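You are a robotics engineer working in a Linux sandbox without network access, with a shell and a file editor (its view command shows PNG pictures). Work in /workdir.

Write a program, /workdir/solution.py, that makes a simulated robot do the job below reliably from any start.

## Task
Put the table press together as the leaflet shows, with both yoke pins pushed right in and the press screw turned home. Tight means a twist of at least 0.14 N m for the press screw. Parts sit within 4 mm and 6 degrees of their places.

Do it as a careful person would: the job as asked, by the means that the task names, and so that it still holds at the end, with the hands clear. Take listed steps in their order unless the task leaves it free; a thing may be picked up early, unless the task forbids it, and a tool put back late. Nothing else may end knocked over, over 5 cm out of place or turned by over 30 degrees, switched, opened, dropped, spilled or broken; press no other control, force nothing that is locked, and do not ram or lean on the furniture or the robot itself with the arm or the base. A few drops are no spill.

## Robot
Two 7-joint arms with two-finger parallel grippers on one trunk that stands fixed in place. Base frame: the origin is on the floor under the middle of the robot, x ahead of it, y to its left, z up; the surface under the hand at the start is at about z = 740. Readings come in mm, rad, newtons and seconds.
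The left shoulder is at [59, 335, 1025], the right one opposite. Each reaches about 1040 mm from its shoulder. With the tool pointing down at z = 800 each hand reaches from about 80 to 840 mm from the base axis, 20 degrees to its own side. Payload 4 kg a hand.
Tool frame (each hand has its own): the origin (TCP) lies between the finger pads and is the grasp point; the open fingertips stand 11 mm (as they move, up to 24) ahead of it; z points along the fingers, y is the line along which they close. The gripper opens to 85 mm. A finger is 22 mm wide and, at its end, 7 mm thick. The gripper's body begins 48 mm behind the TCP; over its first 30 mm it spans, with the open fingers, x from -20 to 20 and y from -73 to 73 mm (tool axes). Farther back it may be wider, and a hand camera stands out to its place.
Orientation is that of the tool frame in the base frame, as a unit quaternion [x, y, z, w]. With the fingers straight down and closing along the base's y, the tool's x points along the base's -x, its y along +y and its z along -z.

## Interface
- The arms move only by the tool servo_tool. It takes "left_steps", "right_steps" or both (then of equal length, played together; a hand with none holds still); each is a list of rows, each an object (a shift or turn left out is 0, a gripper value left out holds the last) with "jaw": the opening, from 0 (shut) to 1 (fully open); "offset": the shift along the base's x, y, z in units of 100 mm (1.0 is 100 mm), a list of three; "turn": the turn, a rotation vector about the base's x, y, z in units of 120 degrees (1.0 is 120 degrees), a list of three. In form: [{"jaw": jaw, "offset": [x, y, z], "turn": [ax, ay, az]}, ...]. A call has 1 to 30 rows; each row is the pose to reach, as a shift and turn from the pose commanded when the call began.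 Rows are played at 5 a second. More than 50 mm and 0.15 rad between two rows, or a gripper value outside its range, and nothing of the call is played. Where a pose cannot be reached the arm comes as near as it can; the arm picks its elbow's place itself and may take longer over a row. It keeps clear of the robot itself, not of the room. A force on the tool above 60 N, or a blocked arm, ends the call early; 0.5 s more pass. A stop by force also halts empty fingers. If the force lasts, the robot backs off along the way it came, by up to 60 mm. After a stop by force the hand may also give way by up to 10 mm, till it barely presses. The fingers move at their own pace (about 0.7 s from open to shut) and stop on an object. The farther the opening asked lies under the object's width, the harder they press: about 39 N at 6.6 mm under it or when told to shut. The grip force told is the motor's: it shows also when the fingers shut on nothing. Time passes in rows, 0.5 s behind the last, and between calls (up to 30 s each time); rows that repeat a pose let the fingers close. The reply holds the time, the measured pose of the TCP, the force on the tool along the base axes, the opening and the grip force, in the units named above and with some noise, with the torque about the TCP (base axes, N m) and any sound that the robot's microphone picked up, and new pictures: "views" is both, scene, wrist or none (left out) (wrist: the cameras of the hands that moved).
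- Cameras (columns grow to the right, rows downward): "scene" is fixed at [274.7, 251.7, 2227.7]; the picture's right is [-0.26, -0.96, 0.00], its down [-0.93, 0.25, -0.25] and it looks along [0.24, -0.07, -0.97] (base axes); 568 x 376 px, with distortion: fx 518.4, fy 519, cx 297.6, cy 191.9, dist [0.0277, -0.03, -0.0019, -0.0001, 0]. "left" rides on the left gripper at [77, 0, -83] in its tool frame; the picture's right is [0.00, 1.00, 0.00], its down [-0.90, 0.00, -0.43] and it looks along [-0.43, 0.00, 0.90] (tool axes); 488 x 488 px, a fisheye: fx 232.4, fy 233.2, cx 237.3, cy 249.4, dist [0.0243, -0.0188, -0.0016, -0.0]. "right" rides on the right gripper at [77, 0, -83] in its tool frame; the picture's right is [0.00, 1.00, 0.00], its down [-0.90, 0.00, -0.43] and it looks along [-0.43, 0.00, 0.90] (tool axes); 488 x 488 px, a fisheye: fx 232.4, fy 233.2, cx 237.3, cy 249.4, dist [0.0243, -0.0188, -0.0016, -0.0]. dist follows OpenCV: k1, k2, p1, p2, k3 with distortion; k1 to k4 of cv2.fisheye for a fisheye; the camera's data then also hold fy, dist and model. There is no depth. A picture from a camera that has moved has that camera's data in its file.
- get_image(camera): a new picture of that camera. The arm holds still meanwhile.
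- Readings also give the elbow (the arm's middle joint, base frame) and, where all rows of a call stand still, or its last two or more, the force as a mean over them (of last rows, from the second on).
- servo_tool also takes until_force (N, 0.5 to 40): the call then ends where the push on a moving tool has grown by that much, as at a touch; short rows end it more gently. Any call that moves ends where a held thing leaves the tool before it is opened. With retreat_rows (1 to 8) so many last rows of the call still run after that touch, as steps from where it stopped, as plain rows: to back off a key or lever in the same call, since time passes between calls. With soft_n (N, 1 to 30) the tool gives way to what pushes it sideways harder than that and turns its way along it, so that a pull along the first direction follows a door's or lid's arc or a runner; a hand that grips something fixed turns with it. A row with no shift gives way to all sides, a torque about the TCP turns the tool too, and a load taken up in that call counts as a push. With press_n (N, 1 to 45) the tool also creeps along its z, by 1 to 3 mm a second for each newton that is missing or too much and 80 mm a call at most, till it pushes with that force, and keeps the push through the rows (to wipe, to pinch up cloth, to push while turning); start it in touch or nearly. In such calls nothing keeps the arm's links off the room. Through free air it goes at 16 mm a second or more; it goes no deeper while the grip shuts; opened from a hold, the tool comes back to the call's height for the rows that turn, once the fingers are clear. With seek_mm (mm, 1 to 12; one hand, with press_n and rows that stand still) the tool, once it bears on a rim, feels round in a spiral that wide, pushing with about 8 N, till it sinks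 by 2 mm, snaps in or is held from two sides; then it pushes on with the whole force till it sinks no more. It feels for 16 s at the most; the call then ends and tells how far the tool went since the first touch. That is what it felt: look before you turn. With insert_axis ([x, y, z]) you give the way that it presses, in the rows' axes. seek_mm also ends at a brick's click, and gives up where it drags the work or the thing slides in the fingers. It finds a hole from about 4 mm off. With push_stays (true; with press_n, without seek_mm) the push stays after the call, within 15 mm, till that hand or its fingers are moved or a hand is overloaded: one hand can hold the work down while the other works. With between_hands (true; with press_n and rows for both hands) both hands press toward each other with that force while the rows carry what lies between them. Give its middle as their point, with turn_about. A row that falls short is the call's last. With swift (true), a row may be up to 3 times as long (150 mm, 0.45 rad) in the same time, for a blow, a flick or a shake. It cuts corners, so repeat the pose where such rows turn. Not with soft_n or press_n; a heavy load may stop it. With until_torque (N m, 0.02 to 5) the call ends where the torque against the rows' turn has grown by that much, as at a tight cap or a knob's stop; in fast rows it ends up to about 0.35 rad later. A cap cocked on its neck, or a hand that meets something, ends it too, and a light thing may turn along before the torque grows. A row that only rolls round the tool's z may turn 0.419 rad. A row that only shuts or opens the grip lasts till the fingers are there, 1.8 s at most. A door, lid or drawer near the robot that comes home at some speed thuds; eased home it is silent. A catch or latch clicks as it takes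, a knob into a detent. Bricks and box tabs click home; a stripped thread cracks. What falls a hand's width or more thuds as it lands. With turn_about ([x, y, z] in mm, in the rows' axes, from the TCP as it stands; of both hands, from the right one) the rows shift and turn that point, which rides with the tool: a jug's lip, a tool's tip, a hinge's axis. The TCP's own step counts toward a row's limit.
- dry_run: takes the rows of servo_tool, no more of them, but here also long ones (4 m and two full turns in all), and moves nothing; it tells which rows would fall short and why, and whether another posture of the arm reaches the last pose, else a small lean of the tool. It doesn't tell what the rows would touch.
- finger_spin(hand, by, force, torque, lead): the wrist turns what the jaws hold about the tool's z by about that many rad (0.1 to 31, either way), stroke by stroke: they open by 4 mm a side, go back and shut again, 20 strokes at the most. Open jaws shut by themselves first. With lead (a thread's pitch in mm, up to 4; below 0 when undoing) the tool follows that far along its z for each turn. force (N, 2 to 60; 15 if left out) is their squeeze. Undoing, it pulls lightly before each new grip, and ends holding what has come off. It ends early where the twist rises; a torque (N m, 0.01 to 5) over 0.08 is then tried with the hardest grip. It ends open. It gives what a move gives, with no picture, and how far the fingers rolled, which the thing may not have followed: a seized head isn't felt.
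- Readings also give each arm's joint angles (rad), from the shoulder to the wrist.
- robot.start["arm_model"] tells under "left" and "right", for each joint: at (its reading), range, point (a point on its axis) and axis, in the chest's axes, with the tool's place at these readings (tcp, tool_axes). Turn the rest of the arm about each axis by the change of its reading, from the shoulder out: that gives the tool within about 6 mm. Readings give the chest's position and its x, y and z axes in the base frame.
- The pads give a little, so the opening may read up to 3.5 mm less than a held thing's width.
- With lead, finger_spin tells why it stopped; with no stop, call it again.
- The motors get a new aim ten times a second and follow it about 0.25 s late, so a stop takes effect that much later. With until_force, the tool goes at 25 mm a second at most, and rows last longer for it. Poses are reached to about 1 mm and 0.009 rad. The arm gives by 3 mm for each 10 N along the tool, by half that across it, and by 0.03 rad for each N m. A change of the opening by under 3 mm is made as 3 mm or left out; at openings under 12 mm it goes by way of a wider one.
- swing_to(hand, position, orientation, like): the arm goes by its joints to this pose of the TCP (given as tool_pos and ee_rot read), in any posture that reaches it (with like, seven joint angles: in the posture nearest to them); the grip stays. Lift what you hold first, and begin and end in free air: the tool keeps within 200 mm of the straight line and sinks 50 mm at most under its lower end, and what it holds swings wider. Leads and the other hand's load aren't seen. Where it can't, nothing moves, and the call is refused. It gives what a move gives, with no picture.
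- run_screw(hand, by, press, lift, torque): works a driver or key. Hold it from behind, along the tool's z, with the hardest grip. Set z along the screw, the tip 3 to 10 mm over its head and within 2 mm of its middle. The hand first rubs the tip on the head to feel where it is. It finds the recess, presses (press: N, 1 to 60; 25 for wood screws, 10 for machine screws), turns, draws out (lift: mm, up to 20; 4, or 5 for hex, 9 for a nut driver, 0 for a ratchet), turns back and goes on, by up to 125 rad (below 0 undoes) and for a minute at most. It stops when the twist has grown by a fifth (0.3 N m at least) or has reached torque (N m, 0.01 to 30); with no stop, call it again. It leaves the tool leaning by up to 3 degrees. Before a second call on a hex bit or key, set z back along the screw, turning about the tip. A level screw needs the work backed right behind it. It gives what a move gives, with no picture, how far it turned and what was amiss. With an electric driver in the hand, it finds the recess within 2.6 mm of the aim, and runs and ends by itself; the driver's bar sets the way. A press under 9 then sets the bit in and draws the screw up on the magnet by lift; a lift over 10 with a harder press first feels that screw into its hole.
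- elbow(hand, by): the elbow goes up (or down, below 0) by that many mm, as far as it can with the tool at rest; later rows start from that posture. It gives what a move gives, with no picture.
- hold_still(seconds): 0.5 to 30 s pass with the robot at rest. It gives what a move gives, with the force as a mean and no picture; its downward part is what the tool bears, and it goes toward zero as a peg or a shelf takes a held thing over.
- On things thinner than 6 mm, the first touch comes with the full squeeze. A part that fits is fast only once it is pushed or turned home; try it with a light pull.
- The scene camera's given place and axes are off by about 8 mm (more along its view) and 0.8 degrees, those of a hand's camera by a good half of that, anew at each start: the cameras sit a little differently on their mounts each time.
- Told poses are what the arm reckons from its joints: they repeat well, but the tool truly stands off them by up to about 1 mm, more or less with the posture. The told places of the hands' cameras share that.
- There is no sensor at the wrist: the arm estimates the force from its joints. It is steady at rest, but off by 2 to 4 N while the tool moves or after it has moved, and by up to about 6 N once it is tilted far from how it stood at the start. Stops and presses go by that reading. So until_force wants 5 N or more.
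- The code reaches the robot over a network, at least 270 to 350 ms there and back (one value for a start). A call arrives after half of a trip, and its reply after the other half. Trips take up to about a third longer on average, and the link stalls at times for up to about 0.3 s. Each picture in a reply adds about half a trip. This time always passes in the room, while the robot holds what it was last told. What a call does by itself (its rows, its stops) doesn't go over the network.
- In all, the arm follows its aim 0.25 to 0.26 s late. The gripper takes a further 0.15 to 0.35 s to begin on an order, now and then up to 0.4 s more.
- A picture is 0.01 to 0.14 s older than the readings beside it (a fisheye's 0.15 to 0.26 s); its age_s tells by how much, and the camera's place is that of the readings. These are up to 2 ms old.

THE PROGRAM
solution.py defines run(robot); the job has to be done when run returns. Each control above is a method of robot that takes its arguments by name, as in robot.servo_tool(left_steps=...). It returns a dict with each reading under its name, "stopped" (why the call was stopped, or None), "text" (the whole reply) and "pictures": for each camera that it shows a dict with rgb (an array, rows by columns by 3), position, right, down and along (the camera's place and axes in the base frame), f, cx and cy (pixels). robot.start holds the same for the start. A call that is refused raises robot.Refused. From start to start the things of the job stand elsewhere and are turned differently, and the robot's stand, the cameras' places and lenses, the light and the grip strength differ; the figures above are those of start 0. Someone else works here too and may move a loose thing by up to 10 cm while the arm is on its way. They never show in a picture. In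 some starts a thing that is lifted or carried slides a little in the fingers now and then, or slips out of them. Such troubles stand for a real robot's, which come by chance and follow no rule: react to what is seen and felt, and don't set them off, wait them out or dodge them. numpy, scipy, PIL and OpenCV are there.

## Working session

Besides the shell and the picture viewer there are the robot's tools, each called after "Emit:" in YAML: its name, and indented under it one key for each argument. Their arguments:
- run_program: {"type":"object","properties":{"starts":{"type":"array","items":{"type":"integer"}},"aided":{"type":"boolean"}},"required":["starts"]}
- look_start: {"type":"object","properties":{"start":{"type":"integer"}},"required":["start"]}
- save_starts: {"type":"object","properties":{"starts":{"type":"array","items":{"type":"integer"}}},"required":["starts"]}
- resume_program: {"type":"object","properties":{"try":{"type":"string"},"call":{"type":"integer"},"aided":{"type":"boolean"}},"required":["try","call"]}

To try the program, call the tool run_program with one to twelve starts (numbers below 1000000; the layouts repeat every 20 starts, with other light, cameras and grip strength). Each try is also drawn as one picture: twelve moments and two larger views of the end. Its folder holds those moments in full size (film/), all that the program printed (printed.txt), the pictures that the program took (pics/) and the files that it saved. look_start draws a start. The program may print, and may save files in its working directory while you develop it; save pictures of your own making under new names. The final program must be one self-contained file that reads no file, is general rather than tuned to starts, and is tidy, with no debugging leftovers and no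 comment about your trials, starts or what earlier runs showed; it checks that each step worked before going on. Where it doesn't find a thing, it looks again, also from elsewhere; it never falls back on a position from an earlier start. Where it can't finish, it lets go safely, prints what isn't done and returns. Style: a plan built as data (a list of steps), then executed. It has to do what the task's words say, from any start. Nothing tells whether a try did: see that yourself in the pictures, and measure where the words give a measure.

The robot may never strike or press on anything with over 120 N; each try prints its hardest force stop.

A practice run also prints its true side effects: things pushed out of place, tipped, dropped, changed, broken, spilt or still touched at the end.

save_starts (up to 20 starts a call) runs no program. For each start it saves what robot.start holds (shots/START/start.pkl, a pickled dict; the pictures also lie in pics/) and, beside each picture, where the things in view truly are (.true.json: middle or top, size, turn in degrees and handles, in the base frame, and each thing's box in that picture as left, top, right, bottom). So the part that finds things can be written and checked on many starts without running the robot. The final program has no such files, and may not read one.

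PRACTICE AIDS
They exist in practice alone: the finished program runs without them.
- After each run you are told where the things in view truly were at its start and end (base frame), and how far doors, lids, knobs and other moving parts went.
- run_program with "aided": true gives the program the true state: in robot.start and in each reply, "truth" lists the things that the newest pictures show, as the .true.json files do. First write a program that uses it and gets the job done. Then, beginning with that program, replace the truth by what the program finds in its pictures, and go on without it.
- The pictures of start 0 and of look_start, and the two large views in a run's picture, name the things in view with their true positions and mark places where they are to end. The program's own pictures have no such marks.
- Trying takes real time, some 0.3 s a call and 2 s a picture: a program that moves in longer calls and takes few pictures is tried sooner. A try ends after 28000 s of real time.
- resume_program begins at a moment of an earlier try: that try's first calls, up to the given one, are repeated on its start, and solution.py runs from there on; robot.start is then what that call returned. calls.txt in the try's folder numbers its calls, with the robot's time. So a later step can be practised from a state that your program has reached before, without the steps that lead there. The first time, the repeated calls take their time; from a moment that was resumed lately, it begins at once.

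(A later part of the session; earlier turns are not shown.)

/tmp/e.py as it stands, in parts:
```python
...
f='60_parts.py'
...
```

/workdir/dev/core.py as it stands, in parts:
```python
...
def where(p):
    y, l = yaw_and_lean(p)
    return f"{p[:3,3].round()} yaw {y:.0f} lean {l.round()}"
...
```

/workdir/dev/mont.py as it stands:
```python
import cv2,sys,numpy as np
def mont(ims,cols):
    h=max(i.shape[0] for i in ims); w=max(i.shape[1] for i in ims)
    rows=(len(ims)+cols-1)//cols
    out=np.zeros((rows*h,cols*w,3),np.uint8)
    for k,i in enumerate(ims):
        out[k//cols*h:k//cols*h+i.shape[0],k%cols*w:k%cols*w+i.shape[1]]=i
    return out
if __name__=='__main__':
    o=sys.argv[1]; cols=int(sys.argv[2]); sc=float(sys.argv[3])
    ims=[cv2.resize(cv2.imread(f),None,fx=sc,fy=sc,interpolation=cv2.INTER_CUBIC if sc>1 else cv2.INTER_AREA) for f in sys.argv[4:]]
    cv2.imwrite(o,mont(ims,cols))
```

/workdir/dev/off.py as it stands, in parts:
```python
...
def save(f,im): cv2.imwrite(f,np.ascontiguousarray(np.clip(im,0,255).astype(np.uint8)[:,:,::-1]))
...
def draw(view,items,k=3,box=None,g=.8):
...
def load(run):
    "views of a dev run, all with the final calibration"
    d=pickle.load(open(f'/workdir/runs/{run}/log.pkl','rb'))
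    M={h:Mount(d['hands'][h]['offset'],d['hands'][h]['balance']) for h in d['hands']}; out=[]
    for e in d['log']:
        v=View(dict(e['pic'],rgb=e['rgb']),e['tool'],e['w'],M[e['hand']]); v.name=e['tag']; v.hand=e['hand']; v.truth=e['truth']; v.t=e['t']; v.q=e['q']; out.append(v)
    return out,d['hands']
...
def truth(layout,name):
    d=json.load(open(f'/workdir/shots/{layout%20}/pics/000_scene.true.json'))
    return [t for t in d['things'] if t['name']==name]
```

```bash
cd /workdir; sed -n '/STEP put the press screw/,$p' runs/022_start67/trace.txt | cut -c1-170; cat bak/src_ctx4/85_screw.py
```

```text
STEP put the press screw into the nut 985 call 414
JOB press screw left cost 128 41 w 26.0 take [768.  13. 769.] yaw 132 lean [ 14. -14.] put [578. 158. 977.] yaw 45 lean [50. 49.]
  pre #55 0.61 88 [-0.2 -0.   0. ] [ 0.  -0.2  0. ]
  at [-0.45  0.52  0.35] [-1.4  1.   2. ]
  hover [-0.1 -0.3  2.9] 28.0 25.6 [0.98 0.68 0.15 1.67 1.2  1.3  0.83]
  held #56 0.74 54 [-0.4  0.4 -0.3] [ 0.6  0.2 -0. ]
  peck [0. 0.] 3.8
  peck [-0.65 -1.13] 3.6
  peck [ 0.65 -1.13] 10.2 then 28.4/22.0 [ 0.4 -0.4  3.6] [ 1.01 -0.48 -6.47]
  press 0.4 [-3.2 -0.7 14.3]
STEP turn the press screw home 1045 call 439
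  stroke 26.0 [590. 171. 985.] yaw -135 lean [0. 0.] now -0.02 [-0.4  3.8  4.7] -0.897 None
  stroke 26.0 [590. 169. 985.] yaw 135 lean [0. 0.] now -0.01 [-0.7  3.1  5. ] 0.508 None
  stroke 26.0 [590. 170. 985.] yaw -68 lean [-0.  0.] now -0.11 [-0.4  0.1 -0.3] -1.97 stopped in row 5 (le
    tighten free
  stroke 26.0 [591. 170. 984.] yaw 153 lean [-0. -0.] now 0.04 [-1.7  0.6  4.8] 0.218 None
  stroke 26.0 [589. 171. 984.] yaw 63 lean [ 0. -0.] now 0.04 [-1.6  2.3  6.3] 1.62 None
  stroke 26.0 [590. 170. 984.] yaw 152 lean [ 0. -0.] now 0.00 [-2.3  0.9  5.8] 0.206 None
  stroke 26.0 [590. 170. 984.] yaw 62 lean [ 0. -0.] now 0.08 [-2.3  1.2  4.3] 1.611 None
  stroke 26.0 [590. 170. 985.] yaw -156 lean [0. 0.] now -0.08 [-0.8 -0.1  0.2] -0.627 stopped in row 7 (le
    tighten free
  stroke 26.0 [590. 170. 984.] yaw 64 lean [-0.  0.] now 0.12 [-1.7  0.2  5.4] 1.566 None
  stroke 26.0 [590. 169. 985.] yaw -120 lean [-0. -0.] now -0.01 [-0.4  0.9  0.9] -1.208 stopped in row 3 (le
    tighten free
  stroke 26.0 [590. 171. 985.] yaw 100 lean [ 0. -0.] now 0.03 [-1.5  1.5  5.4] 0.997 None
  stroke 26.0 [590. 170. 984.] yaw -104 lean [-0.  0.] now 0.09 [0.  0.2 1.7] -1.47 stopped in row 5 (le
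    tighten free
  stroke 26.0 [590. 170. 984.] yaw 143 lean [ 0. -0.] now -0.06 [ 0.  -0.4  2. ] 0.309 stopped in row 10 (l
    tighten free
  stroke 26.0 [591. 170. 984.] yaw -176 lean [ 0. -0.] now 0.06 [-0.3  0.3  6.2] -0.332 None
  stroke 26.0 [590. 169. 984.] yaw 93 lean [0. 0.] now 0.04 [-0.8  1.7  7.1] 1.079 None
  stroke 26.0 [590. 170. 984.] yaw -177 lean [0. 0.] now 0.06 [-1.5  0.4  4.4] -0.33 None
  stroke 26.0 [590. 170. 984.] yaw 93 lean [ 0. -0.] now -0.04 [-0.6 -0.5  6. ] 1.084 None
  stroke 26.0 [590. 170. 985.] yaw -177 lean [0. 0.] now 0.11 [-2.7  1.5  4.4] -0.335 None
  stroke 26.0 [590. 170. 984.] yaw 93 lean [0. 0.] now -0.03 [-3.   1.6  7.4] 1.08 None
  stroke 26.0 [590. 170. 986.] yaw -177 lean [0. 0.] now -0.03 [-2.  -0.3  5.9] -0.339 None
  stroke 26.0 [591. 170. 985.] yaw 170 lean [ 0. -0.] now 0.01 [-1.2 -0.8  1. ] -0.127 stopped in row 4 (le
    tighten free
  stroke 26.0 [590. 170. 985.] yaw -150 lean [0. 0.] now -0.09 [-0.6  1.2  6.2] -0.766 None
  stroke 26.0 [590. 170. 984.] yaw 158 lean [-0.  0.] now -0.12 [-1.1  0.1  1.4] 0.061 stopped in row 10 (l
    tighten free
  stroke 26.0 [590. 170. 985.] yaw -162 lean [-0. -0.] now -0.02 [-0.7  1.1  5.5] -0.567 None
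  stroke 26.4 [590. 168. 984.] yaw 108 lean [ 0. -1.] now 0.43 [-0.3 -1.5  5. ] 0.836 None
  stroke 56.0 [590. 171. 979.] yaw -103 lean [-1. -0.] now 1.99 [-0.6 -2.1  1.8] -1.499 stopped in row 10 (l
   STOP servo_tool stopped in row 12 (left hand): the arm was blocked; the commanded pose is now the measured one
    tighten [590. 170. 978.] yaw -108 lean [-0.  0.] 3.74 open 0.07
  press -0.6 [-0.3  0.4  7.1]
END real 1525 cpu 65


# ---------------------------------------------------------------- turning the screw

NUT_TOP = TABLE + 207.0
THREAD_LENGTH = 9.0
TIGHT = 0.3                     # N m, twice what is asked for


def twist(hand):
    hand.call("hold_still", seconds=1.0)
    return hand.moment[2]


def spin(hand, centre, angle, step, **options):
    """Turns the upright hand about a point, clockwise as seen from above."""
    yaw = yaw_and_lean(hand.pose)[0]
    angles = np.linspace(0, angle, int(np.ceil(abs(angle) / step)) + 1)[1:]
    return hand.play([tool_pose(centre, yaw - a) for a in angles], **options)


def grip_hub(hand, centre):
    """Shuts the fingers on the hub, with the tommy bar between them and the wrist wound back."""
    for _ in range(3):
        hand.set_opening(0)
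        if abs(hand.opening - 2 * HUB_RADIUS) < 3:
            return
        trace("  grip", hand.opening)  # DEV
        hand.set_opening(FULL_OPENING)
        spin(hand, centre, -70 if hand.side * hand.joints[6] > -0.7 else 70, 15)
    raise Failed("the fingers find no hold on the screw")


def tighten(hand, centre):
    """Turns on slowly till the twist is high, and lets go. Returns the twist that the screw bore."""
    if not spin(hand, centre, 50, 2, until_torque=TIGHT + 0.2):
        trace("    tighten free")  # DEV
        return 0.0
    spin(hand, centre, 2, 1)
    borne = twist(hand)
    hand.set_opening(FULL_OPENING)
    free = twist(hand)
    trace(f"    tighten {where(hand.pose)} {borne:.2f} open {free:.2f}")  # DEV
    return borne - free


def turn_home(bench):
    """Turns the screw by its hub, a quarter turn at a time, till it is tight on the nut."""
    screw = bench.fitted[-1]
    hand = bench.use(bench.nearer(screw.middle))
    centre = np.array([*hand.base[:2, 3], NUT_TOP + SCREW_LENGTH - SHAFT_LENGTH + 4])
    wound_back = heading(hand.outward(centre)) + hand.side * 165 + 45
    TAG[0] = "turn"  # DEV
    bench.travel(hand, tool_pose(centre + 55 * Z, wound_back + wrap(heading(screw.pose[:3, 0]) - wound_back, 180)), FULL_OPENING)
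    hand.look()  # DEV
    hand.move(shift(z=-55) @ hand.pose, step=12, until_force=10)
    for _ in range(45):
        if hand.side * hand.joints[6] > 0.4:
            hand.set_opening(FULL_OPENING)
            spin(hand, centre, -180, 15)
            hand.look()  # DEV
        if hand.opening > 3 * HUB_RADIUS:
            grip_hub(hand, centre)
        stopped = spin(hand, (*centre[:2], hand.at[2]), 90, 11.5, press_n=6, until_torque=TIGHT)
        trace(f"  stroke {hand.opening} {where(hand.pose)} now {hand.moment[2]:.2f}", hand.force, hand.joints[6], str(stopped)[:20])  # DEV
        if stopped and tighten(hand, (*centre[:2], hand.at[2])) > TIGHT:
            hand.look()  # DEV
            hand.move(shift(z=55) @ hand.pose, step=15)
            hand.look()  # DEV
            return
    hand.set_opening(FULL_OPENING)
    raise Failed("the screw does not come tight")
```

```bash
cd /workdir; for f in $(grep -l "tighten \[" runs/0[01]*/trace.txt runs/02[01]*/trace.txt); do echo $f $(grep -c "  stroke" $f) $(grep -c "tighten free" $f); grep -B3 "tighten \[" $f | cut -c1-150; done; grep -h "stopped in row" runs/022_start67/calls.txt | tail -5 | cut -c1-300; tail -12 runs/022_start67/calls.txt | cut -c1-250
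```

```text
runs/020_start55/trace.txt 24 3
  stroke 25.6 [540. 120. 984.] yaw -158 lean [ 0. -0.] now 0.01 [0.7 0.2 5.7] -0.325 None
  stroke 25.6 [541. 120. 984.] yaw 112 lean [-0. -0.] now 0.12 [-1.1 -0.3  5.1] 1.045 None
  stroke 25.6 [540. 120. 985.] yaw -112 lean [-0. -0.] now -0.13 [-0.1  0.9 -1.6] -1.056 stopped in row 5 (le
    tighten [541. 120. 984.] yaw -140 lean [-0. -0.] 0.97 open -0.03
runs/020_start58/trace.txt 25 0
  stroke 25.9 [441. 121. 984.] yaw -167 lean [0. 0.] now 0.10 [0.7 0.6 6.6] -0.332 None
  stroke 25.9 [441. 120. 984.] yaw 104 lean [-0. -0.] now 0.35 [0.6 0.1 5.1] 1.03 None
  stroke 25.9 [441. 121. 984.] yaw -90 lean [-0.  0.] now -0.09 [ 0.   0.5 -0.3] -1.429 stopped in row 2 (le
    tighten [440. 120. 984.] yaw -106 lean [-0.  0.] 0.54 open 0.17
556 1374.9 s servo_tool
557 1376.0 s servo_tool
558 1377.8 s hold_still
559 1379.1 s servo_tool
560 1380.2 s servo_tool
561 1382.2 s servo_tool
562 1383.9 s servo_tool
563 1385.8 s servo_tool
564 1389.1 s servo_tool
565 1390.8 s servo_tool
566 1396.9 s servo_tool
567 1398.9 s servo_tool
```

```bash
cd /workdir; sed -n '/STEP put the press screw/,$p' runs/022_start72/trace.txt | cut -c1-130 | grep -v "None$" | head -70
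```

```text
STEP put the press screw into the nut 1154 call 506
DETOUR press screw right cost 262 78 w 11.0 take [ 845. -164.  772.] yaw 143 lean [23.  7.] put [ 712. -253.  772.] yaw 87 lean [ 
  pre #58 0.64 112 [-0.1 -0.  -1. ] [ 0.  -0.2  0. ]
  at [-0.69  1.02  0.59] [1.1 1.  0.3]
  down [ 0.35 22.1   0.53] [ 2.2  1.1 -0.1]
     stray press screw 0.51/413 [ 725. -267.  752.] 0.51/413 [ 725. -267.  752.] 0.51/413 [ 725. -267.  752.]
  stray found press screw [ 725. -267.  752.] [ 0. -1.  0.]
JOB press screw right cost 118 32 w 26.0 take [ 725. -276.  767.] yaw 90 lean [-0. 10.] put [576.  79. 974.] yaw 150 lean [ 69. -4
  pre #63 0.54 88 [ 0.4  0.  -0.6] [ 0.  -0.3 -0. ]
  at [-0.17 -0.29 -1.29] [1.1 1.3 1.3]
  hover [ 1.8 -0.3 -1.2] 22.2 25.5 [ 1.55  1.15  0.93  1.2   0.66  1.11 -1.9 ]
  held #64 0.48 67 [ 0.4  2.  -2.4] [ 1.4 -0.4 -0.1]
  peck [0. 0.] 8.3 then 26.0/22.0 [ 2.2  1.1 -0.7] [ 0.15 -0.14 -3.99]
  press 0.6 [1.6 1.5 8.6]
STEP turn the press screw home 1267 call 545
  grip 45.3
  stroke 25.5 [589.  69. 985.] yaw 139 lean [ 0. -0.] now -0.06 [ 2.2 -0.9  1.4] 0.211 stopped in row 6 (le
    tighten free
  stroke 25.5 [589.  70. 984.] yaw 179 lean [ 0. -0.] now 0.04 [1.9 2.  0.4] -0.426 stopped in row 13 (l
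    tighten free
  stroke 25.5 [589.  70. 983.] yaw 39 lean [ 0. -0.] now -0.08 [ 0.3 -1.1  1. ] 1.794 stopped in row 13 (l
    tighten free
  stroke 25.5 [589.  70. 985.] yaw -103 lean [0. 0.] now -0.25 [2.  0.2 1.5] -1.669 stopped in row 3 (le
    tighten free
  stroke 25.5 [589.  70. 984.] yaw -175 lean [ 0. -0.] now -0.06 [1.2 1.  2. ] -0.538 stopped in row 5 (le
    tighten free
   STOP servo_tool stopped in row 10 (left hand): the held thing left the tool; the commanded pose is now the measured one
  stroke 0.0 [582.  47. 979.] yaw 84 lean [ 0. -1.] now -0.03 [ 2.8 -6.6  0.7] 1.037 stopped in row 10 (l
   STOP servo_tool stopped in row 13 (left hand): the held thing left the tool; the commanded pose is now the measured one
    tighten [580.  39. 981.] yaw 56 lean [-1. -2.] 0.00 open 0.14
  grip 15.2
  grip 72.0
  stroke 45.5 [596.  67. 981.] yaw 120 lean [ 1. -0.] now 0.87 [10.5 -6.9 -0.2] 0.51 stopped in row 5 (le
    tighten free
  grip 12.0
   STOP servo_tool stopped in row 2 (left hand): the held thing left the tool; the commanded pose is now the measured one
   STOP servo_tool stopped in row 13 (left hand): the held thing left the tool; the commanded pose is now the measured one
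  stroke 0.0 [584.  47. 982.] yaw 87 lean [ 0. -2.] now 0.02 [ 2.5 -7.3  1.8] 1.0 stopped in row 13 (l
    tighten [582.  45. 985.] yaw 62 lean [-0. -2.] -0.02 open 0.21
  grip 14.0
  grip 71.5
   STOP servo_tool stopped in row 10 (left hand): the held thing left the tool; the commanded pose is now the measured one
  stroke 0.0 [583.  47. 979.] yaw 84 lean [ 0. -1.] now -0.03 [ 2.2 -7.  -0.8] 1.044 stopped in row 10 (l
   STOP servo_tool stopped in row 13 (left hand): the held thing left the tool; the commanded pose is now the measured one
    tighten [582.  46. 984.] yaw 55 lean [-1. -1.] -0.10 open 0.25
  grip 14.5
  grip 70.4
  stroke 25.5 [590.  70. 985.] yaw 162 lean [ 1. -0.] now 0.05 [2.1 0.5 1.1] -0.171 stopped in row 11 (l
    tighten free
  grip 67.6
   STOP servo_tool stopped in row 9 (left hand): the held thing left the tool; the commanded pose is now the measured one
  stroke 0.0 [582.  47. 978.] yaw 87 lean [ 0. -1.] now 0.20 [ 1.5 -9.1  1.5] 0.997 stopped in row 9 (le
    tighten [581.  38. 976.] yaw 60 lean [-0. -2.] -0.01 open 0.39
  grip 0.0
  stroke 0.0 [593.  92. 977.] yaw 87 lean [-0.  1.] now 0.02 [ 1.6 10.2  1.6] 1.045 stopped in row 11 (l
   STOP servo_tool stopped in row 16 (left hand): the held thing left the tool; the commanded pose is now the measured one
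    tighten [596. 101. 974.] yaw 58 lean [-0.  2.] -0.07 open 0.42
  grip 0.0
   STOP servo_tool stopped in row 12 (left hand): the held thing left the tool; the commanded pose is now the measured one
  stroke 0.0 [583.  47. 981.] yaw 84 lean [ 0. -2.] now 0.08 [ 2.1 -7.5  1.5] 1.038 stopped in row 12 (l
   STOP servo_tool stopped in row 14 (left hand): the held thing left the tool; the commanded pose is now the measured one
    tighten [583.  48. 985.] yaw 56 lean [-0. -2.] -0.05 open 0.01
  grip 13.6
  grip 30.4
   STOP servo_tool stopped in row 9 (left hand): the held thing left the tool; the commanded pose is now the measured one
  stroke 0.0 [582.  47. 981.] yaw 83 lean [ 0. -1.] now 0.01 [ 1.9 -8.5  1. ] 1.054 stopped in row 9 (le
   STOP servo_tool stopped in row 12 (left hand): the held thing left the tool; the commanded pose is now the measured one
    tighten [582.  45. 984.] yaw 57 lean [-0. -2.] 0.00 open 0.13
  grip 14.7
  grip 72.0
```

```bash
cd /workdir; sed -n '/STEP put the press screw/,$p' runs/022_start70/trace.txt | cut -c1-170 | head -30; echo; sed -n '/STEP look closely/,$p' runs/022_start66/trace.txt | cut -c1-170 | grep -v "stroke\|tighten" | awk '!/peck/ || c++<12' | head -60
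```

```text
STEP put the press screw into the nut 1033 call 437
JOB press screw right cost 121 29 w 26.0 take [ 718. -109.  768.] yaw -84 lean [-1.  0.] put [427. 127. 971.] yaw 150 lean [ 78. -45.]
  pre #65 0.59 98 [-1.   0.   0.4] [0.  1.5 0. ]
  at [-0.89 -0.08  0.7 ] [ 0.3  1.8 -0.8]
  hover [-1.4  2.  -2.2] 32.7 26.0 [ 1.62  1.13  0.46  1.16  1.02  1.61 -2.18]
  held #66 0.47 68 [-0.3 -2.1 -1.5] [-0.7 -0.4 -0.1]
  peck [0. 0.] 7.4 then 25.6/22.0 [-1.1  1.8 -2. ] [ 0.18 -0.5  -3.61]
  press -3.8 [-2.4  3.5  1.6]
TROUBLE put the press screw into the nut the press screw is felt -3.8 mm off its place
STEP put the press screw into the nut 1084 call 457
     stray press screw 0.16/109 [294.  67. 872.] 0.15/95 [298.  78. 878.] 0.15/116 [294.  67. 861.]
     screw 0.30/0.47 [755. 490. 741.]U 0.26/0.45 [762. 519. 741.]U 0.27/0.41 [777. 356. 744.]U
     stray press screw 0.43/371 [725. 299. 744.] 0.42/355 [726. 300. 744.] 0.36/319 [724. 306. 753.]
     stray press screw 0.40/236 [726. 311. 747.] 0.39/248 [725. 298. 741.] 0.36/215 [725. 298. 743.]
  stray found press screw [726. 311. 747.] [0.1  0.97 0.2 ]
TROUBLE put the press screw into the nut no hand can bring the press screw to its place
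STEP put the press screw into the nut 1181 call 482
TROUBLE put the press screw into the nut no hand can bring the press screw to its place
STEP put the press screw into the nut 1181 call 482
TROUBLE put the press screw into the nut no hand can bring the press screw to its place
STEP put the press screw into the nut 1181 call 482
TROUBLE put the press screw into the nut no hand can bring the press screw to its place
STEP put the press screw into the nut 1181 call 482
TROUBLE put the press screw into the nut no hand can bring the press screw to its place
STEP put the press screw into the nut 1181 call 482
TROUBLE put the press screw into the nut no hand can bring the press screw to its place
END real 1369 cpu 114

STEP look closely at the press screw 1024 call 424
     block 0.27 [612.  16.] 0.44 [604. -96.] 0.13 [860. 153.] 0.02 [857.  93.] 0.14 [671.  15.] 0.19 [ 591. -154.]
  found block [604. -96. 740.] [0. 0. 1.]
     screw 0.41/0.46 [747.  55. 753.] 0.25/0.37 [591. 139. 744.]U 0.28/0.23 [645. -90. 743.]U
  found press screw [747.  55. 753.] [-0.07 -1.   -0.01]
STEP put the press screw into the nut 1055 call 434
JOB press screw left cost 160 61 w 26.0 take [738.  10. 773.] yaw -94 lean [16. -1.] put [471. 208. 971.] yaw 34 lean [74. 51.]
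  pre #69 0.41 66 [-0.2 -0.   0.7] [-0.   0.2 -0. ]
  at [-0.28 -0.    0.53] [-0.4 -1.9 -0.7]
  hover [ 1.3 -2.1  0.8] 36.2 25.6 [1.61 0.89 0.74 2.26 1.36 1.04 0.23]
  held #70 0.53 42 [-0.9  2.8  0.3] [4.  1.5 0. ]
  peck [0. 0.] -0.2
  peck [-0.65 -1.13] -0.2
  peck [ 0.65 -1.13] -0.1
  peck [1.3 0. ] -0.3
  peck [0.65 1.13] -0.1
  peck [-0.65  1.13] -0.1
  peck [-1.3  0. ] -0.2
  hover [ 1.8 -3.   1.6] 35.9 25.6 [1.57 0.94 0.68 2.25 1.37 1.13 0.17]
  held #71 0.81 64 [-0.9  4.8  0.9] [3.4 0.8 0.1]
  peck [0. 0.] 0.4
  peck [-0.65 -1.13] 0.7
  peck [ 0.65 -1.13] 0.4
  peck [1.3 0. ] 0.5
  peck [0.65 1.13] 0.5
  hover [ 0.6 -2.1 -0.3] 36.2 25.6 [1.45 0.96 0.51 2.24 1.41 1.3  0.07]
  held #72 0.82 64 [-0.2  0.3 -0.5] [ 0.2 -0.1 -0. ]
TROUBLE put the press screw into the nut the press screw does not go into its place
  down [0.01 1.65 0.66] [ 0.1 -1.4  1.2]
     stray press screw 0.40/328 [743.  12. 752.] 0.39/322 [743.  13. 753.] 0.38/315 [744.  12. 750.]
  stray found press screw [743.  12. 752.] [-0.11 -0.99 -0.07]
STEP put the press screw into the nut 1401 call 602
JOB press screw left cost 133 35 w 26.0 take [738.   5. 769.] yaw -97 lean [12.  3.] put [473. 212. 971.] yaw 29 lean [78. 44.]
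  pre #77 0.46 71 [ 0.4 -0.   0.6] [-0.  -0.1  0. ]
  at [ 1.08 -0.42  0.03] [ 0.1  0.4 -0.5]
  hover [ 2.8 -2.5 -0.7] 35.9 25.9 [1.18 0.76 0.13 2.33 1.54 1.49 0.06]
  held #78 0.48 37 [-0.1  2.3  0.7] [2.7 0.2 0. ]
  hover [ 2.5 -1.9 -0.5] 35.8 25.9 [1.17 0.81 0.11 2.33 1.54 1.54 0.01]
  held #79 0.51 39 [0.1 1.4 0.5] [0.8 0.  0. ]
  hover [ 2.1 -2.6  0.8] 35.9 25.9 [1.12 0.82 0.06 2.33 1.55 1.59 0.  ]
  held #80 0.59 47 [0.5 1.1 0.8] [ 1.2 -0.2  0. ]
TROUBLE put the press screw into the nut the press screw does not go into its place
  down [ 0.95  0.5  -0.18] [-1.6  0.1  0.6]
     stray press screw 0.38/320 [743.  11. 752.] 0.38/320 [743.  11. 752.] 0.38/320 [743.  11. 752.]
  stray found press screw [743.  11. 752.] [-0.14 -0.99  0.  ]
STEP put the press screw into the nut 1757 call 771
JOB press screw right cost 127 41 w 26.0 take [741.  -1. 769.] yaw -98 lean [ 3. 20.] put [498. 207. 977.] yaw 120 lean [-35.  61.]
  pre #85 0.37 53 [-1.2 -0.  -0.4] [ 0.  -0.1  0. ]
  at [-0.07 -0.42 -0.09] [ 0.  -2.2  2.8]
  hover [ 0.2 -0.8  2.6] 36.2 25.6 [ 0.22  1.1  -0.66  0.92 -0.68  1.26 -1.35]
  held #86 0.70 51 [-0.2 -0.8 -0. ] [1.8 0.1 0. ]
  press 1.2 [ 0.6 -2.9 11.8]
STEP turn the press screw home 1819 call 792
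  grip 11.5
  grip 70.6
   STOP servo_tool stopped in row 14 (left hand): the held thing left the tool; the commanded pose is now the measured one
  grip 11.9
   STOP servo_tool stopped in row 11 (left hand): the held thing left the tool; the commanded pose is now the measured one
  grip 11.9
  grip 70.6
```

```bash
cd /workdir; cat dev/off.py; cat src/30_vision.py
```

```text
import sys; sys.path.insert(0,'/workdir/dev')
from core import *
import core, pickle, time
from mont import mont
np.set_printoptions(suppress=True,precision=2,linewidth=200)
def save(f,im): cv2.imwrite(f,np.ascontiguousarray(np.clip(im,0,255).astype(np.uint8)[:,:,::-1]))
def oldlog(f,M=None):
    M=M or {'left':Mount(),'right':Mount()}; out=[]
    for e in pickle.load(open(f,'rb')):
        v=View(e['pic'],pose(e['p'],e['R']),e['w'],M[e['hand']]); v.name=e['name']; v.hand=e['hand']; out.append(v)
    return out,M
def draw(view,items,k=3,box=None,g=.8):
    "items: list of (pose, model or outline)"
    im=cv2.resize(255*(view.rgb/255)**g,None,fx=k,fy=k,interpolation=cv2.INTER_CUBIC).clip(0,255).astype(np.uint8); allp=[]
    for i,(p,m) in enumerate(items):
        o=m(apply(inverse(p),view.eye)) if callable(m) else m
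        P=apply(p,o[:,:3]); uv=view.project(P); ok=view.shows(P); allp.append(uv)
        for q,s in zip(uv,ok): cv2.circle(im,tuple(int(round(16*((a+.5)*k-.5))) for a in q),20,[(0,255,0),(0,255,255),(255,255,0)][i%3] if s else (255,0,255),-1,cv2.LINE_AA,4)
    if box:
        c=np.vstack(allp); c=((c.min(0)+c.max(0))/2*k).astype(int); h=box*k//2; im=np.pad(im,((h,h),(h,h),(0,0))); c=np.clip(c,0,488*k-1); im=im[c[1]:c[1]+2*h,c[0]:c[0]+2*h]
    return im
def load(run):
    "views of a dev run, all with the final calibration"
    d=pickle.load(open(f'/workdir/runs/{run}/log.pkl','rb'))
    M={h:Mount(d['hands'][h]['offset'],d['hands'][h]['balance']) for h in d['hands']}; out=[]
    for e in d['log']:
        v=View(dict(e['pic'],rgb=e['rgb']),e['tool'],e['w'],M[e['hand']]); v.name=e['tag']; v.hand=e['hand']; v.truth=e['truth']; v.t=e['t']; v.q=e['q']; out.append(v)
    return out,d['hands']
def sheet(vs,f,cols=5,k=.7):
    save(f,mont([cv2.resize(v.rgb,None,fx=k,fy=k,interpolation=cv2.INTER_AREA if k<1 else cv2.INTER_CUBIC).clip(0,255).astype(np.uint8) for v in vs],cols))
import glob, json
SURVEYS={int(d.split('start')[1])%20:d.split('/')[-1] for d in sorted(glob.glob('/workdir/runs/00[789]_*')) if 'start33' not in d}
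def truth(layout,name):
    d=json.load(open(f'/workdir/shots/{layout%20}/pics/000_scene.true.json'))
    return [t for t in d['things'] if t['name']==name]


# ---------------------------------------------------------------- pictures

def finger_boxes(opening):
    """The gripper as boxes (low corner, high corner) in the tool frame."""
    half, tip = opening / 2, fingertip(opening)
    side = [((-11, half, tip - 38), (11, half + 7.5, tip)),
            ((-9, half, tip - 38), (9, half + 14, tip - 14)),
            ((-19, half + 1, -85), (19, half + 34, tip - 37)),
            ((-19, max(7, half - 12), -85), (19, 63 + opening / 8, tip - 50))]
    mirrored = [((lo[0], -hi[1], lo[2]), (hi[0], -lo[1], hi[2])) for lo, hi in side]
    return np.array(side + mirrored + [((-20, -44, -150), (20, 44, -46))], float)


def rays_hit_boxes(eye, points, boxes):
    """For each point, whether a box stands between it and the eye."""
    way = (points - eye)[:, None, :]
    way = np.where(np.abs(way) < 1e-9, 1e-9, way)
    a, b = (boxes[:, 0] - eye) / way, (boxes[:, 1] - eye) / way
    enter, leave = np.minimum(a, b).max(-1), np.maximum(a, b).min(-1)
    return ((enter < leave) & (enter < 1) & (leave > 0)).any(-1)


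def unhidden(eye, outline, solids):
    """The points of an outline that none of these solids hides from the eye."""
    for solid in solids:
        outline = outline[solid.entry(eye, outline[:, :3]) >= 1]
    return outline


class View:
    """A picture of a hand camera, with the pose of the tool that carried it."""

    def __init__(self, picture, tool, opening, mount):
        self.rgb = np.asarray(picture["rgb"], np.float32)
        self.smooth = cv2.GaussianBlur(self.rgb, (0, 0), 0.8)
        self.tool, self.opening, self.mount = tool, opening, mount
        self.told = inverse(tool) @ frame(picture["position"], picture["right"], picture["along"])
        self.focal = np.array([picture["f"], picture.get("fy", picture["f"])])
        self.centre = np.array([picture["cx"], picture["cy"]])
        self.bend = np.asarray(picture["dist"], float)
        self.middle = (np.array(self.rgb.shape[1::-1]) - 1) / 2

    def camera(self, offset=None):
        """The camera's pose, with its mount's offset (mm and degrees) put right."""
        return self.tool @ nudged(self.told, self.mount.offset if offset is None else offset)

    @property
    def eye(self):
        return self.camera()[:3, 3]

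    def pixels(self, local):
        """Where points given in the camera's own axes appear."""
        radius = np.hypot(local[..., 0], local[..., 1]) + 1e-9
        angle = np.arctan2(radius, local[..., 2])
        bent = angle * np.polyval([*self.bend[3::-1], 1.0], angle * angle)
        return local[..., :2] * (bent / radius)[..., None] * self.focal + self.centre

    def project(self, points):
        return self.pixels(apply(inverse(self.camera()), points))

    def shows(self, points, margin=1.5):
        """Which points lie in the picture and not behind the gripper."""
        points = np.asarray(points, float)
        row, to_tool = points.reshape(-1, 3), inverse(self.tool)
        boxes = finger_boxes(self.opening) + margin * np.array([[-1], [1]])
        hidden = rays_hit_boxes(apply(to_tool, self.eye), apply(to_tool, row), boxes)
        uv = self.project(row)
        inside = (np.abs(uv - self.middle) < self.middle - 4).all(-1)
        inside &= np.linalg.norm((uv - self.centre) / self.focal, axis=-1) < 1.07
        return (inside & ~hidden).reshape(points.shape[:-1])

    def sight(self, solids, lookalikes):
        """For each pixel, how far the camera sees up to these solids; zero on the gripper and on lookalikes."""
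        height, width = self.rgb.shape[:2]
        bent = (np.mgrid[0:width:2, 0:height:2].T.reshape(-1, 2) + 0.5 - self.centre) / self.focal
        angles = np.linspace(0, 1.6, 200)
        angle = np.interp(np.linalg.norm(bent, axis=1), angles * np.polyval([*self.bend[3::-1], 1.0], angles ** 2), angles)
        far = apply(self.camera(), 1000 * np.column_stack([unit(bent) * np.sin(angle)[:, None], np.cos(angle)]))
        share, eye = self.shows(far, margin=3).astype(float), self.eye
        for solid in solids:
            share = np.minimum(share, solid.entry(eye, far))
        for solid in lookalikes:
            share[solid.entry(eye, far) < 1] = 0
        return 1000 * share.reshape(height // 2, width // 2).repeat(2, 0).repeat(2, 1).astype(np.float32)

    def colours(self, uv):
        """The white-balanced colours at these pixels."""
        row = uv.reshape(-1, 2)
        planes = [map_coordinates(self.rgb[..., c], row.T[::-1], order=3, mode="nearest", prefilter=False)
                  for c in range(3)]
        return np.stack(planes, -1).reshape(*uv.shape[:-1], 3) * self.mount.balance

    def chart(self, grid):
        """The picture laid onto a grid of points, and where it really shows them."""
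        uv = self.project(grid).astype(np.float32)
        coarse = self.shows(grid[::3, ::3], margin=3).astype(np.float32)
        seen = cv2.resize(coarse, grid.shape[1::-1]) > 0.99
        return cv2.remap(self.smooth, uv[..., 0], uv[..., 1], cv2.INTER_LINEAR) * self.mount.balance, seen


@dataclass
class Mount:
    """What is learnt about a hand camera during the job."""
    offset: np.ndarray = field(default_factory=lambda: np.zeros(6))
    balance: np.ndarray = field(default_factory=lambda: np.ones(3, np.float32))


def level_grid(xs, ys, z, step):
    """Points on a level plane; columns follow x and rows follow y."""
    x, y = np.meshgrid(np.arange(xs[0], xs[1], step), np.arange(ys[0], ys[1], step))
    return np.stack([x, y, np.full(x.shape, float(z))], -1)


def grid_around(centre, radius, z, step):
    return level_grid((centre[0] - radius, centre[0] + radius), (centre[1] - radius, centre[1] + radius), z, step)


def evidence(views, tint, grid, rises=(0.0,)):
    """How much of a tint all pictures show on a grid and at these heights above it."""
    total, count = 0.0, 0.0
    for view, rise in itertools.product(views, rises):
        rgb, seen = view.chart(grid + rise * Z)
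        total, count = total + tint(rgb) * seen, count + seen
    return total / (count + 0.3 * len(rises))


def stencil_axes(radius, step, yaw):
    """Along and across coordinates of a square stencil that is turned by yaw."""
    n = int(radius / step)
    y, x = np.mgrid[-n:n + 1, -n:n + 1] * step
    c, s = np.cos(np.radians(yaw)), np.sin(np.radians(yaw))
    return x * c + y * s, y * c - x * s


def contrast_stencil(inside, outside):
    """Mean of the inside less mean of the outside."""
    return inside / inside.sum() - outside / outside.sum()


def filtered(image, stencil):
    return cv2.filter2D(image.astype(np.float32), -1, stencil.astype(np.float32), borderType=cv2.BORDER_CONSTANT)


def peaks(layers, grid, count=1, apart=30.0):
    """Score, point and key of the best places in score maps, which come as pairs of key and map."""
    best, which, keys = np.full(grid.shape[:2], -np.inf), np.zeros(grid.shape[:2], int), []
    for key, scores in layers:
        which[scores > best] = len(keys)
        best = np.maximum(best, scores)
        keys.append(key)
    found = []
    for _ in range(count):
        at = np.unravel_index(best.argmax(), best.shape)
        found.append((float(best[at]), grid[at], keys[which[at]]))
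        best[np.linalg.norm(grid - grid[at], axis=-1) < apart] = -np.inf
    return found


def best_match(image, grid, stencils):
    """Score, point and key of the stencil that suits the image best."""
    return peaks(((key, filtered(image, stencil)) for key, stencil in stencils), grid)[0]


def ramp(value, low, high):
    return np.clip((value - low) / (high - low), 0, 1)


def redness(rgb):
    r, g, b = rgb[..., 0], rgb[..., 1], rgb[..., 2]
    return ramp((r - g) / (r + g + 12), 0.14, 0.22) * ramp((g - b) / (r - g + 1).clip(1), 0.45, 0.25)


def lightness(rgb):
    return np.log((rgb.mean(-1) + 10) / 160)


def greyness(rgb):
    return ramp(np.ptp(rgb, axis=-1) / (rgb.max(-1) + 30), 0.2, 0.1)


def blackness(rgb):
    return ramp(rgb.mean(-1), 125, 65) * ramp((rgb[..., 0] - rgb[..., 2]) / (rgb[..., 0] + 20), 0.18, 0.08)


def woodiness(rgb):
    return ramp((rgb[..., 0] - rgb[..., 2]) / (rgb.max(-1) + 30), 0.04, 0.15)


def grain(rgb):
    """A chart's edges as complex numbers: their strength, and twice the direction across them."""
    light = lightness(rgb).astype(np.float32)
    slope = (cv2.Sobel(light, -1, 1, 0) + 1j * cv2.Sobel(light, -1, 0, 1)) / 8
    return ramp(np.abs(slope), 0.012, 0.07) * np.exp(2j * np.angle(slope))


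def bright_red(rgb):
    return rgb[..., 0] / 100


def edginess(rgb):
    return cv2.GaussianBlur(np.abs(grain(rgb)), (0, 0), 0.8)


def glint(rgb):
    """Grey with much light and dark close together, as on chrome."""
    light = lightness(rgb).astype(np.float32)
    near = np.ones((7, 7), np.uint8)
    return ramp(cv2.dilate(light, near) - cv2.erode(light, near), 0.15, 0.7) * greyness(rgb)


def oakness(rgb):
    r, g, b = rgb[..., 0], rgb[..., 1], rgb[..., 2]
    return ramp((g - b) / (g + b + 14), 0.13, 0.24) * ramp((r - g) / (r + g + 12), 0.5, 0.38) * ramp(r - g, 0, 8)


def greenness(rgb):
    r, g, b = rgb[..., 0], rgb[..., 1], rgb[..., 2]
    return ramp((g - r) / (g + r + 24), 0.02, 0.07) * ramp((g - b) / (g + b + 24), -0.02, 0.01)


# ---------------------------------------------------------------- fitting outlines to pictures
# An outline is an array with a row for each edge point: the point, the edge's direction,
# and the direction in which the part's own colour lies.

def straight_edge(a, b, inward, spacing=4.0, trim=2.0):
    a, b = np.asarray(a, float), np.asarray(b, float)
    span = length(b - a)
    count = max(1, int((span - 2 * trim) / spacing) + 1)
    along = np.linspace(trim, span - trim, count) if count > 1 else np.array([span / 2])
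    direction = (b - a) / span
    return np.hstack([a + along[:, None] * direction, np.tile([*direction, *inward], (count, 1))])


def round_edge(radius, z, angles, inward=-1.0):
    c, s = np.cos(np.radians(angles)), np.sin(np.radians(angles))
    zero = np.zeros_like(c)
    return np.column_stack([radius * c, radius * s, zero + z, -s, c, zero, inward * c, inward * s, zero])


def rectangle_edges(half_x, half_y, z, inward=-1.0, spacing=4.0):
    return np.vstack([straight_edge((s * half_x, -half_y, z), (s * half_x, half_y, z), inward * s * X, spacing)
                      for s in (1, -1)] +
                     [straight_edge((-half_x, s * half_y, z), (half_x, s * half_y, z), inward * s * Y, spacing)
                      for s in (1, -1)])


def moved(p, outline):
    return np.hstack([apply(p, outline[:, :3]), outline[:, 3:6] @ p[:3, :3].T, outline[:, 6:] @ p[:3, :3].T])


def box_outline(eye, low, high, spacing=(4.0, 4.0, 4.0), rounding=0.0):
    """The edges of a box that stand against the background."""
    corners, edges = np.array([low, high], float), []
    facing = [[eye[k] < low[k], eye[k] > high[k]] for k in range(3)]
    for along in range(3):
        j, k = (along + 1) % 3, (along + 2) % 3
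        for side_j, side_k in itertools.product((0, 1), repeat=2):
            if facing[j][side_j] != facing[k][side_k]:
                a, inward, direction = np.zeros(3), np.zeros(3), np.eye(3)[along]
                a[j], a[k] = corners[side_j, j], corners[side_k, k]
                inward[j], inward[k] = 1 - 2 * side_j, 1 - 2 * side_k
                normal = unit(np.cross(direction, eye - a))
                normal *= np.sign(normal @ inward)
                a += rounding * (inward - normal)
                edges.append(straight_edge(a + low[along] * direction, a + high[along] * direction, normal,
                                           spacing[along], 2.0 + rounding / 2))
    return np.vstack(edges)


def cylinder_outline(eye, radius, low, high, ends=(True, True), spacing=3.0):
    """The edges of a cylinder about the z axis that stand against the background."""
    toward = heading(eye)
    half = np.degrees(np.arccos(min(1.0, radius / max(length(eye[:2]), 1e-6))))
    edges = [np.zeros((0, 9))]
    if half > 5:
        for side in (toward - half, toward + half):
            out = turn(Z, side)[:3, 0]
            edges.append(straight_edge(radius * out + low * Z, radius * out + high * Z, -out, spacing))
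    angles = np.arange(0, 360, min(30.0, np.degrees(spacing / radius)))
    near = np.abs(wrap(angles - toward)) < half
    for wanted, z, sign in ((ends[0], low, -1), (ends[1], high, 1)):
        if wanted:
            rim = round_edge(radius, z, angles[~near if (eye[2] - z) * sign > 0 else near])
            rim[:, 8] = -sign
            edges.append(rim)
    return np.vstack(edges)


@dataclass
class Marks:
    """Where a picture shows the points of an outline."""
    points: np.ndarray
    uv: np.ndarray
    normals: np.ndarray
    crispness: np.ndarray
    expected: int

    def misses(self, view, to_camera):
        return ((view.pixels(apply(to_camera, self.points)) - self.uv) * self.normals).sum(-1)


def find_edges(view, part, outline, reach, tint, camera=None):
    """Looks up to reach pixels to both sides of each outline point for the real edge."""
    outline = outline[view.shows(apply(part, outline[:, :3]))]
    to_camera = inverse(view.camera() if camera is None else camera) @ part
    uv, ahead, inside = (view.pixels(apply(to_camera, outline[:, :3] + 0.1 * step))
                         for step in (0.0, outline[:, 3:6], outline[:, 6:]))
    along = unit(ahead - uv)
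    normals = along[:, ::-1] * [-1, 1]
    normals = normals * np.where(((inside - uv) * normals).sum(-1) < 0, -1, 1)[:, None]
    steps = np.arange(-reach - 2, reach + 2.01, 0.25)
    line = uv[:, None] + steps[:, None] * normals[:, None]
    profile = sum(view.colours(line + k * along[:, None]) for k in (-1, 0, 1)) / 3
    light = (profile.clip(0) / 255) ** 1.6
    slope = np.linalg.norm(light[:, 11:-5] - light[:, 5:-11], axis=-1)
    steps = steps[8:-8]
    score = slope * np.exp(-0.5 * (steps / (1.2 * reach)) ** 2)
    contrast = np.linalg.norm(profile[:, 11:-5] - profile[:, 5:-11], axis=-1)
    usable = contrast > 5
    if tint is not None:
        own = tint(profile)
        change = own[:, 16:] - own[:, :-16]
        score, usable = score * np.clip(change, 0, 0.7), usable & (change > 0.08)
    usable[:, 1:-1] &= (slope[:, 1:-1] >= slope[:, :-2]) & (slope[:, 1:-1] >= slope[:, 2:])
    usable[:, [0, -1]] = False
    found = usable.any(-1)
    rows = np.flatnonzero(found)
    peak = np.where(usable, score, -1).argmax(-1)[found]
    a, b, c = (slope[rows, peak + k] for k in (-1, 0, 1))
    offset = steps[peak] + 0.25 * (a - c) / (2 * (a - 2 * b + c) - 1e-12)
    return Marks(outline[found, :3], uv[found] + offset[:, None] * normals[found], normals[found],
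                 ramp(contrast[rows, peak], 6, 22), len(outline))


def robust_solve(misses, spread, start, scale):
    """Gauss-Newton on pixel misses that heeds outliers little, with a prior of this spread about zero."""
    value, spread = np.array(start, float), np.asarray(spread, float)
    free = np.flatnonzero(spread > 0)
    for _ in range(5):
        now = misses(value)
        slopes = np.column_stack([(misses(value + 0.01 * np.eye(len(value))[k]) - now) / 0.01 for k in free])
        weighted = slopes.T / (1 + (now / scale) ** 2)
        prior = 1 / spread[free] ** 2
        value[free] -= np.linalg.solve(weighted @ slopes + np.diag(prior), weighted @ now + prior * value[free])
    return value


@dataclass
class Fit:
    pose: np.ndarray
    share: float        # of the outline's points in view, those that were found in their place
    count: int          # how many these are
    crisp: float        # the same share, with faint edges counting less

    @property
    def weight(self):
        return self.count * self.crisp ** 2


def fit_outline(views, model, guess, spread, tint=None, reaches=(4, 2.5, 1.5), carried=False):
    """Fits a part's pose to pictures. model(eye) gives its outline as seen from a point in its own frame.

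    spread tells how far the guess may be off along and about the part's axes.
    A carried part's pose is given and returned in the frame of the tool that took the pictures.
    """
    step = np.zeros(6)
    holders = [view.tool if carried else np.eye(4) for view in views]
    cameras = [inverse(view.camera()) @ holder for view, holder in zip(views, holders)]
    for reach in reaches:
        parts = [holder @ nudged(guess, step) for holder in holders]
        marks = [find_edges(view, part, model(apply(inverse(part), view.eye)), reach, tint)
                 for view, part in zip(views, parts)]

        def misses(trial):
            part = nudged(guess, trial)
            return np.concatenate([m.misses(v, c @ part) for m, v, c in zip(marks, views, cameras)])

        step = robust_solve(misses, spread, step, reach / 3.5)
    hits, expected = np.abs(misses(step)) < 0.8, max(1, sum(m.expected for m in marks))
    crispness = np.concatenate([m.crispness for m in marks])
    return Fit(nudged(guess, step), hits.sum() / expected, int(hits.sum()), hits @ crispness / expected)
```

View /workdir/runs/022_start70/film.png

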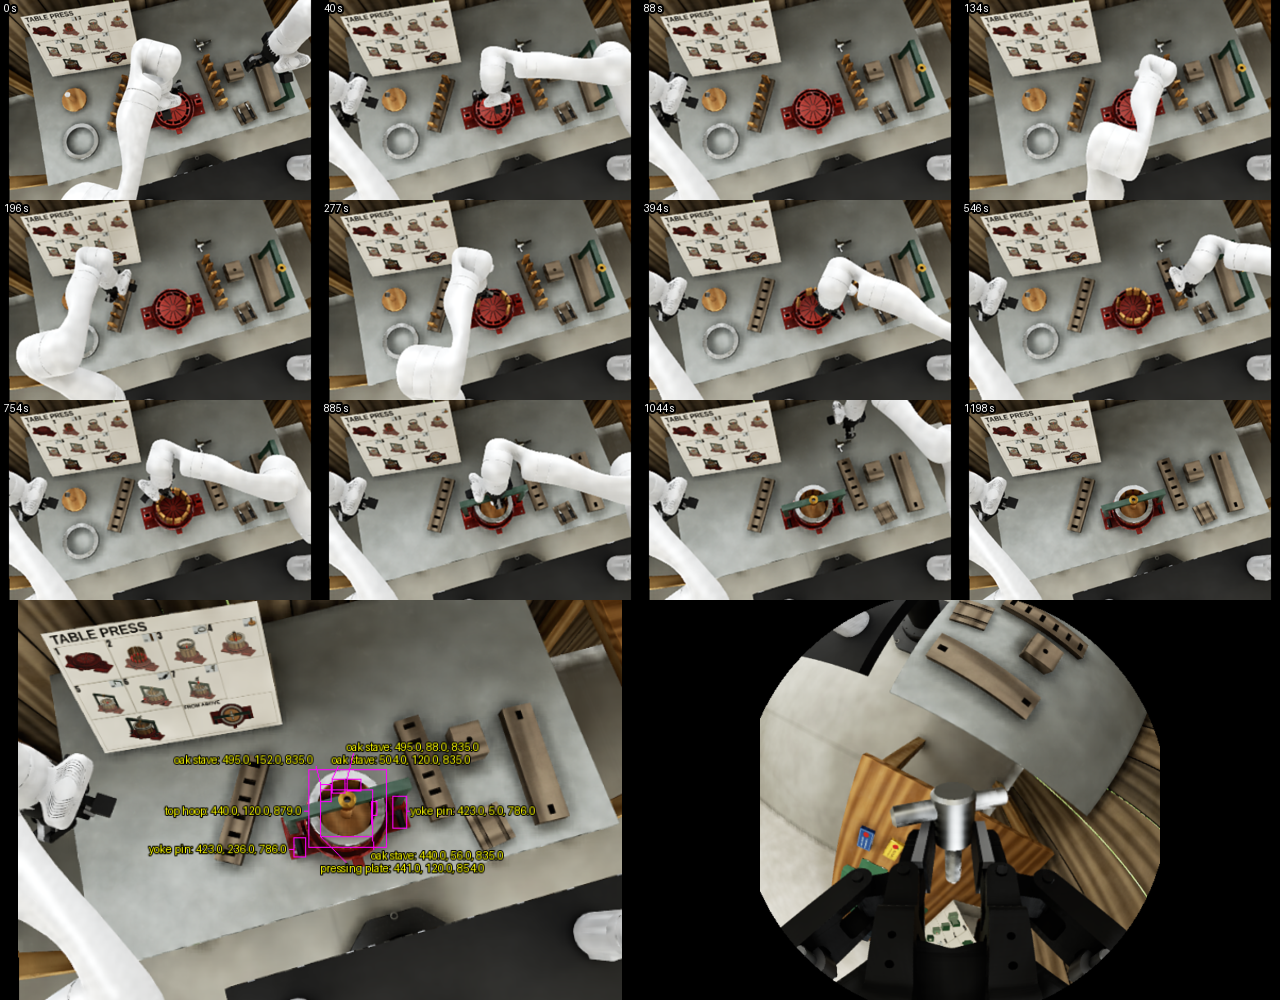

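```bash
cd /workdir; cat > /tmp/a.py <<'E'
import sys; sys.path.insert(0,'/workdir/dev')
from off import *
vs,H=load('022_start66')
ims=[]
for i in (70,71,72,78,80,86):
    v=vs[i]; g,f=v.truth['held']
    ims.append(draw(v,[(v.tool@f,screw_outline)],k=3,box=170))
    print(i,where(v.tool),(v.tool@f)[:3,3],(v.tool@f)[:3,2], f[:3,3])
save('v/a.png',mont(ims,3))
E
OMP_NUM_THREADS=1 python3 /tmp/a.py
```

```text
70 [ 472.  209. 1018.] yaw 34 lean [74. 51.] [486.63 219.16 972.4 ] [0.06 0.04 1.  ] [45.9   0.12 17.89]
71 [ 470.  208. 1018.] yaw 34 lean [78. 53.] [483.25 217.82 973.  ] [0.06 0.03 1.  ] [46.32  0.91 13.  ]
72 [ 473.  210. 1015.] yaw 35 lean [81. 55.] [488.01 220.89 970.88] [ 0. -0.  1.] [46.64  0.87 12.61]
78 [ 472.  211. 1017.] yaw 29 lean [78. 44.] [486.35 219.12 972.48] [0.04 0.03 1.  ] [44.42 -0.15 16.07]
80 [ 473.  212. 1016.] yaw 29 lean [81. 46.] [487.13 220.63 972.96] [0.02 0.   1.  ] [43.66  0.42 13.68]
86 [ 498.  206. 1025.] yaw 120 lean [-35.  61.] [489.79 221.87 972.24] [-0.02  0.02  1.  ] [43.07 -0.18 34.83]
```

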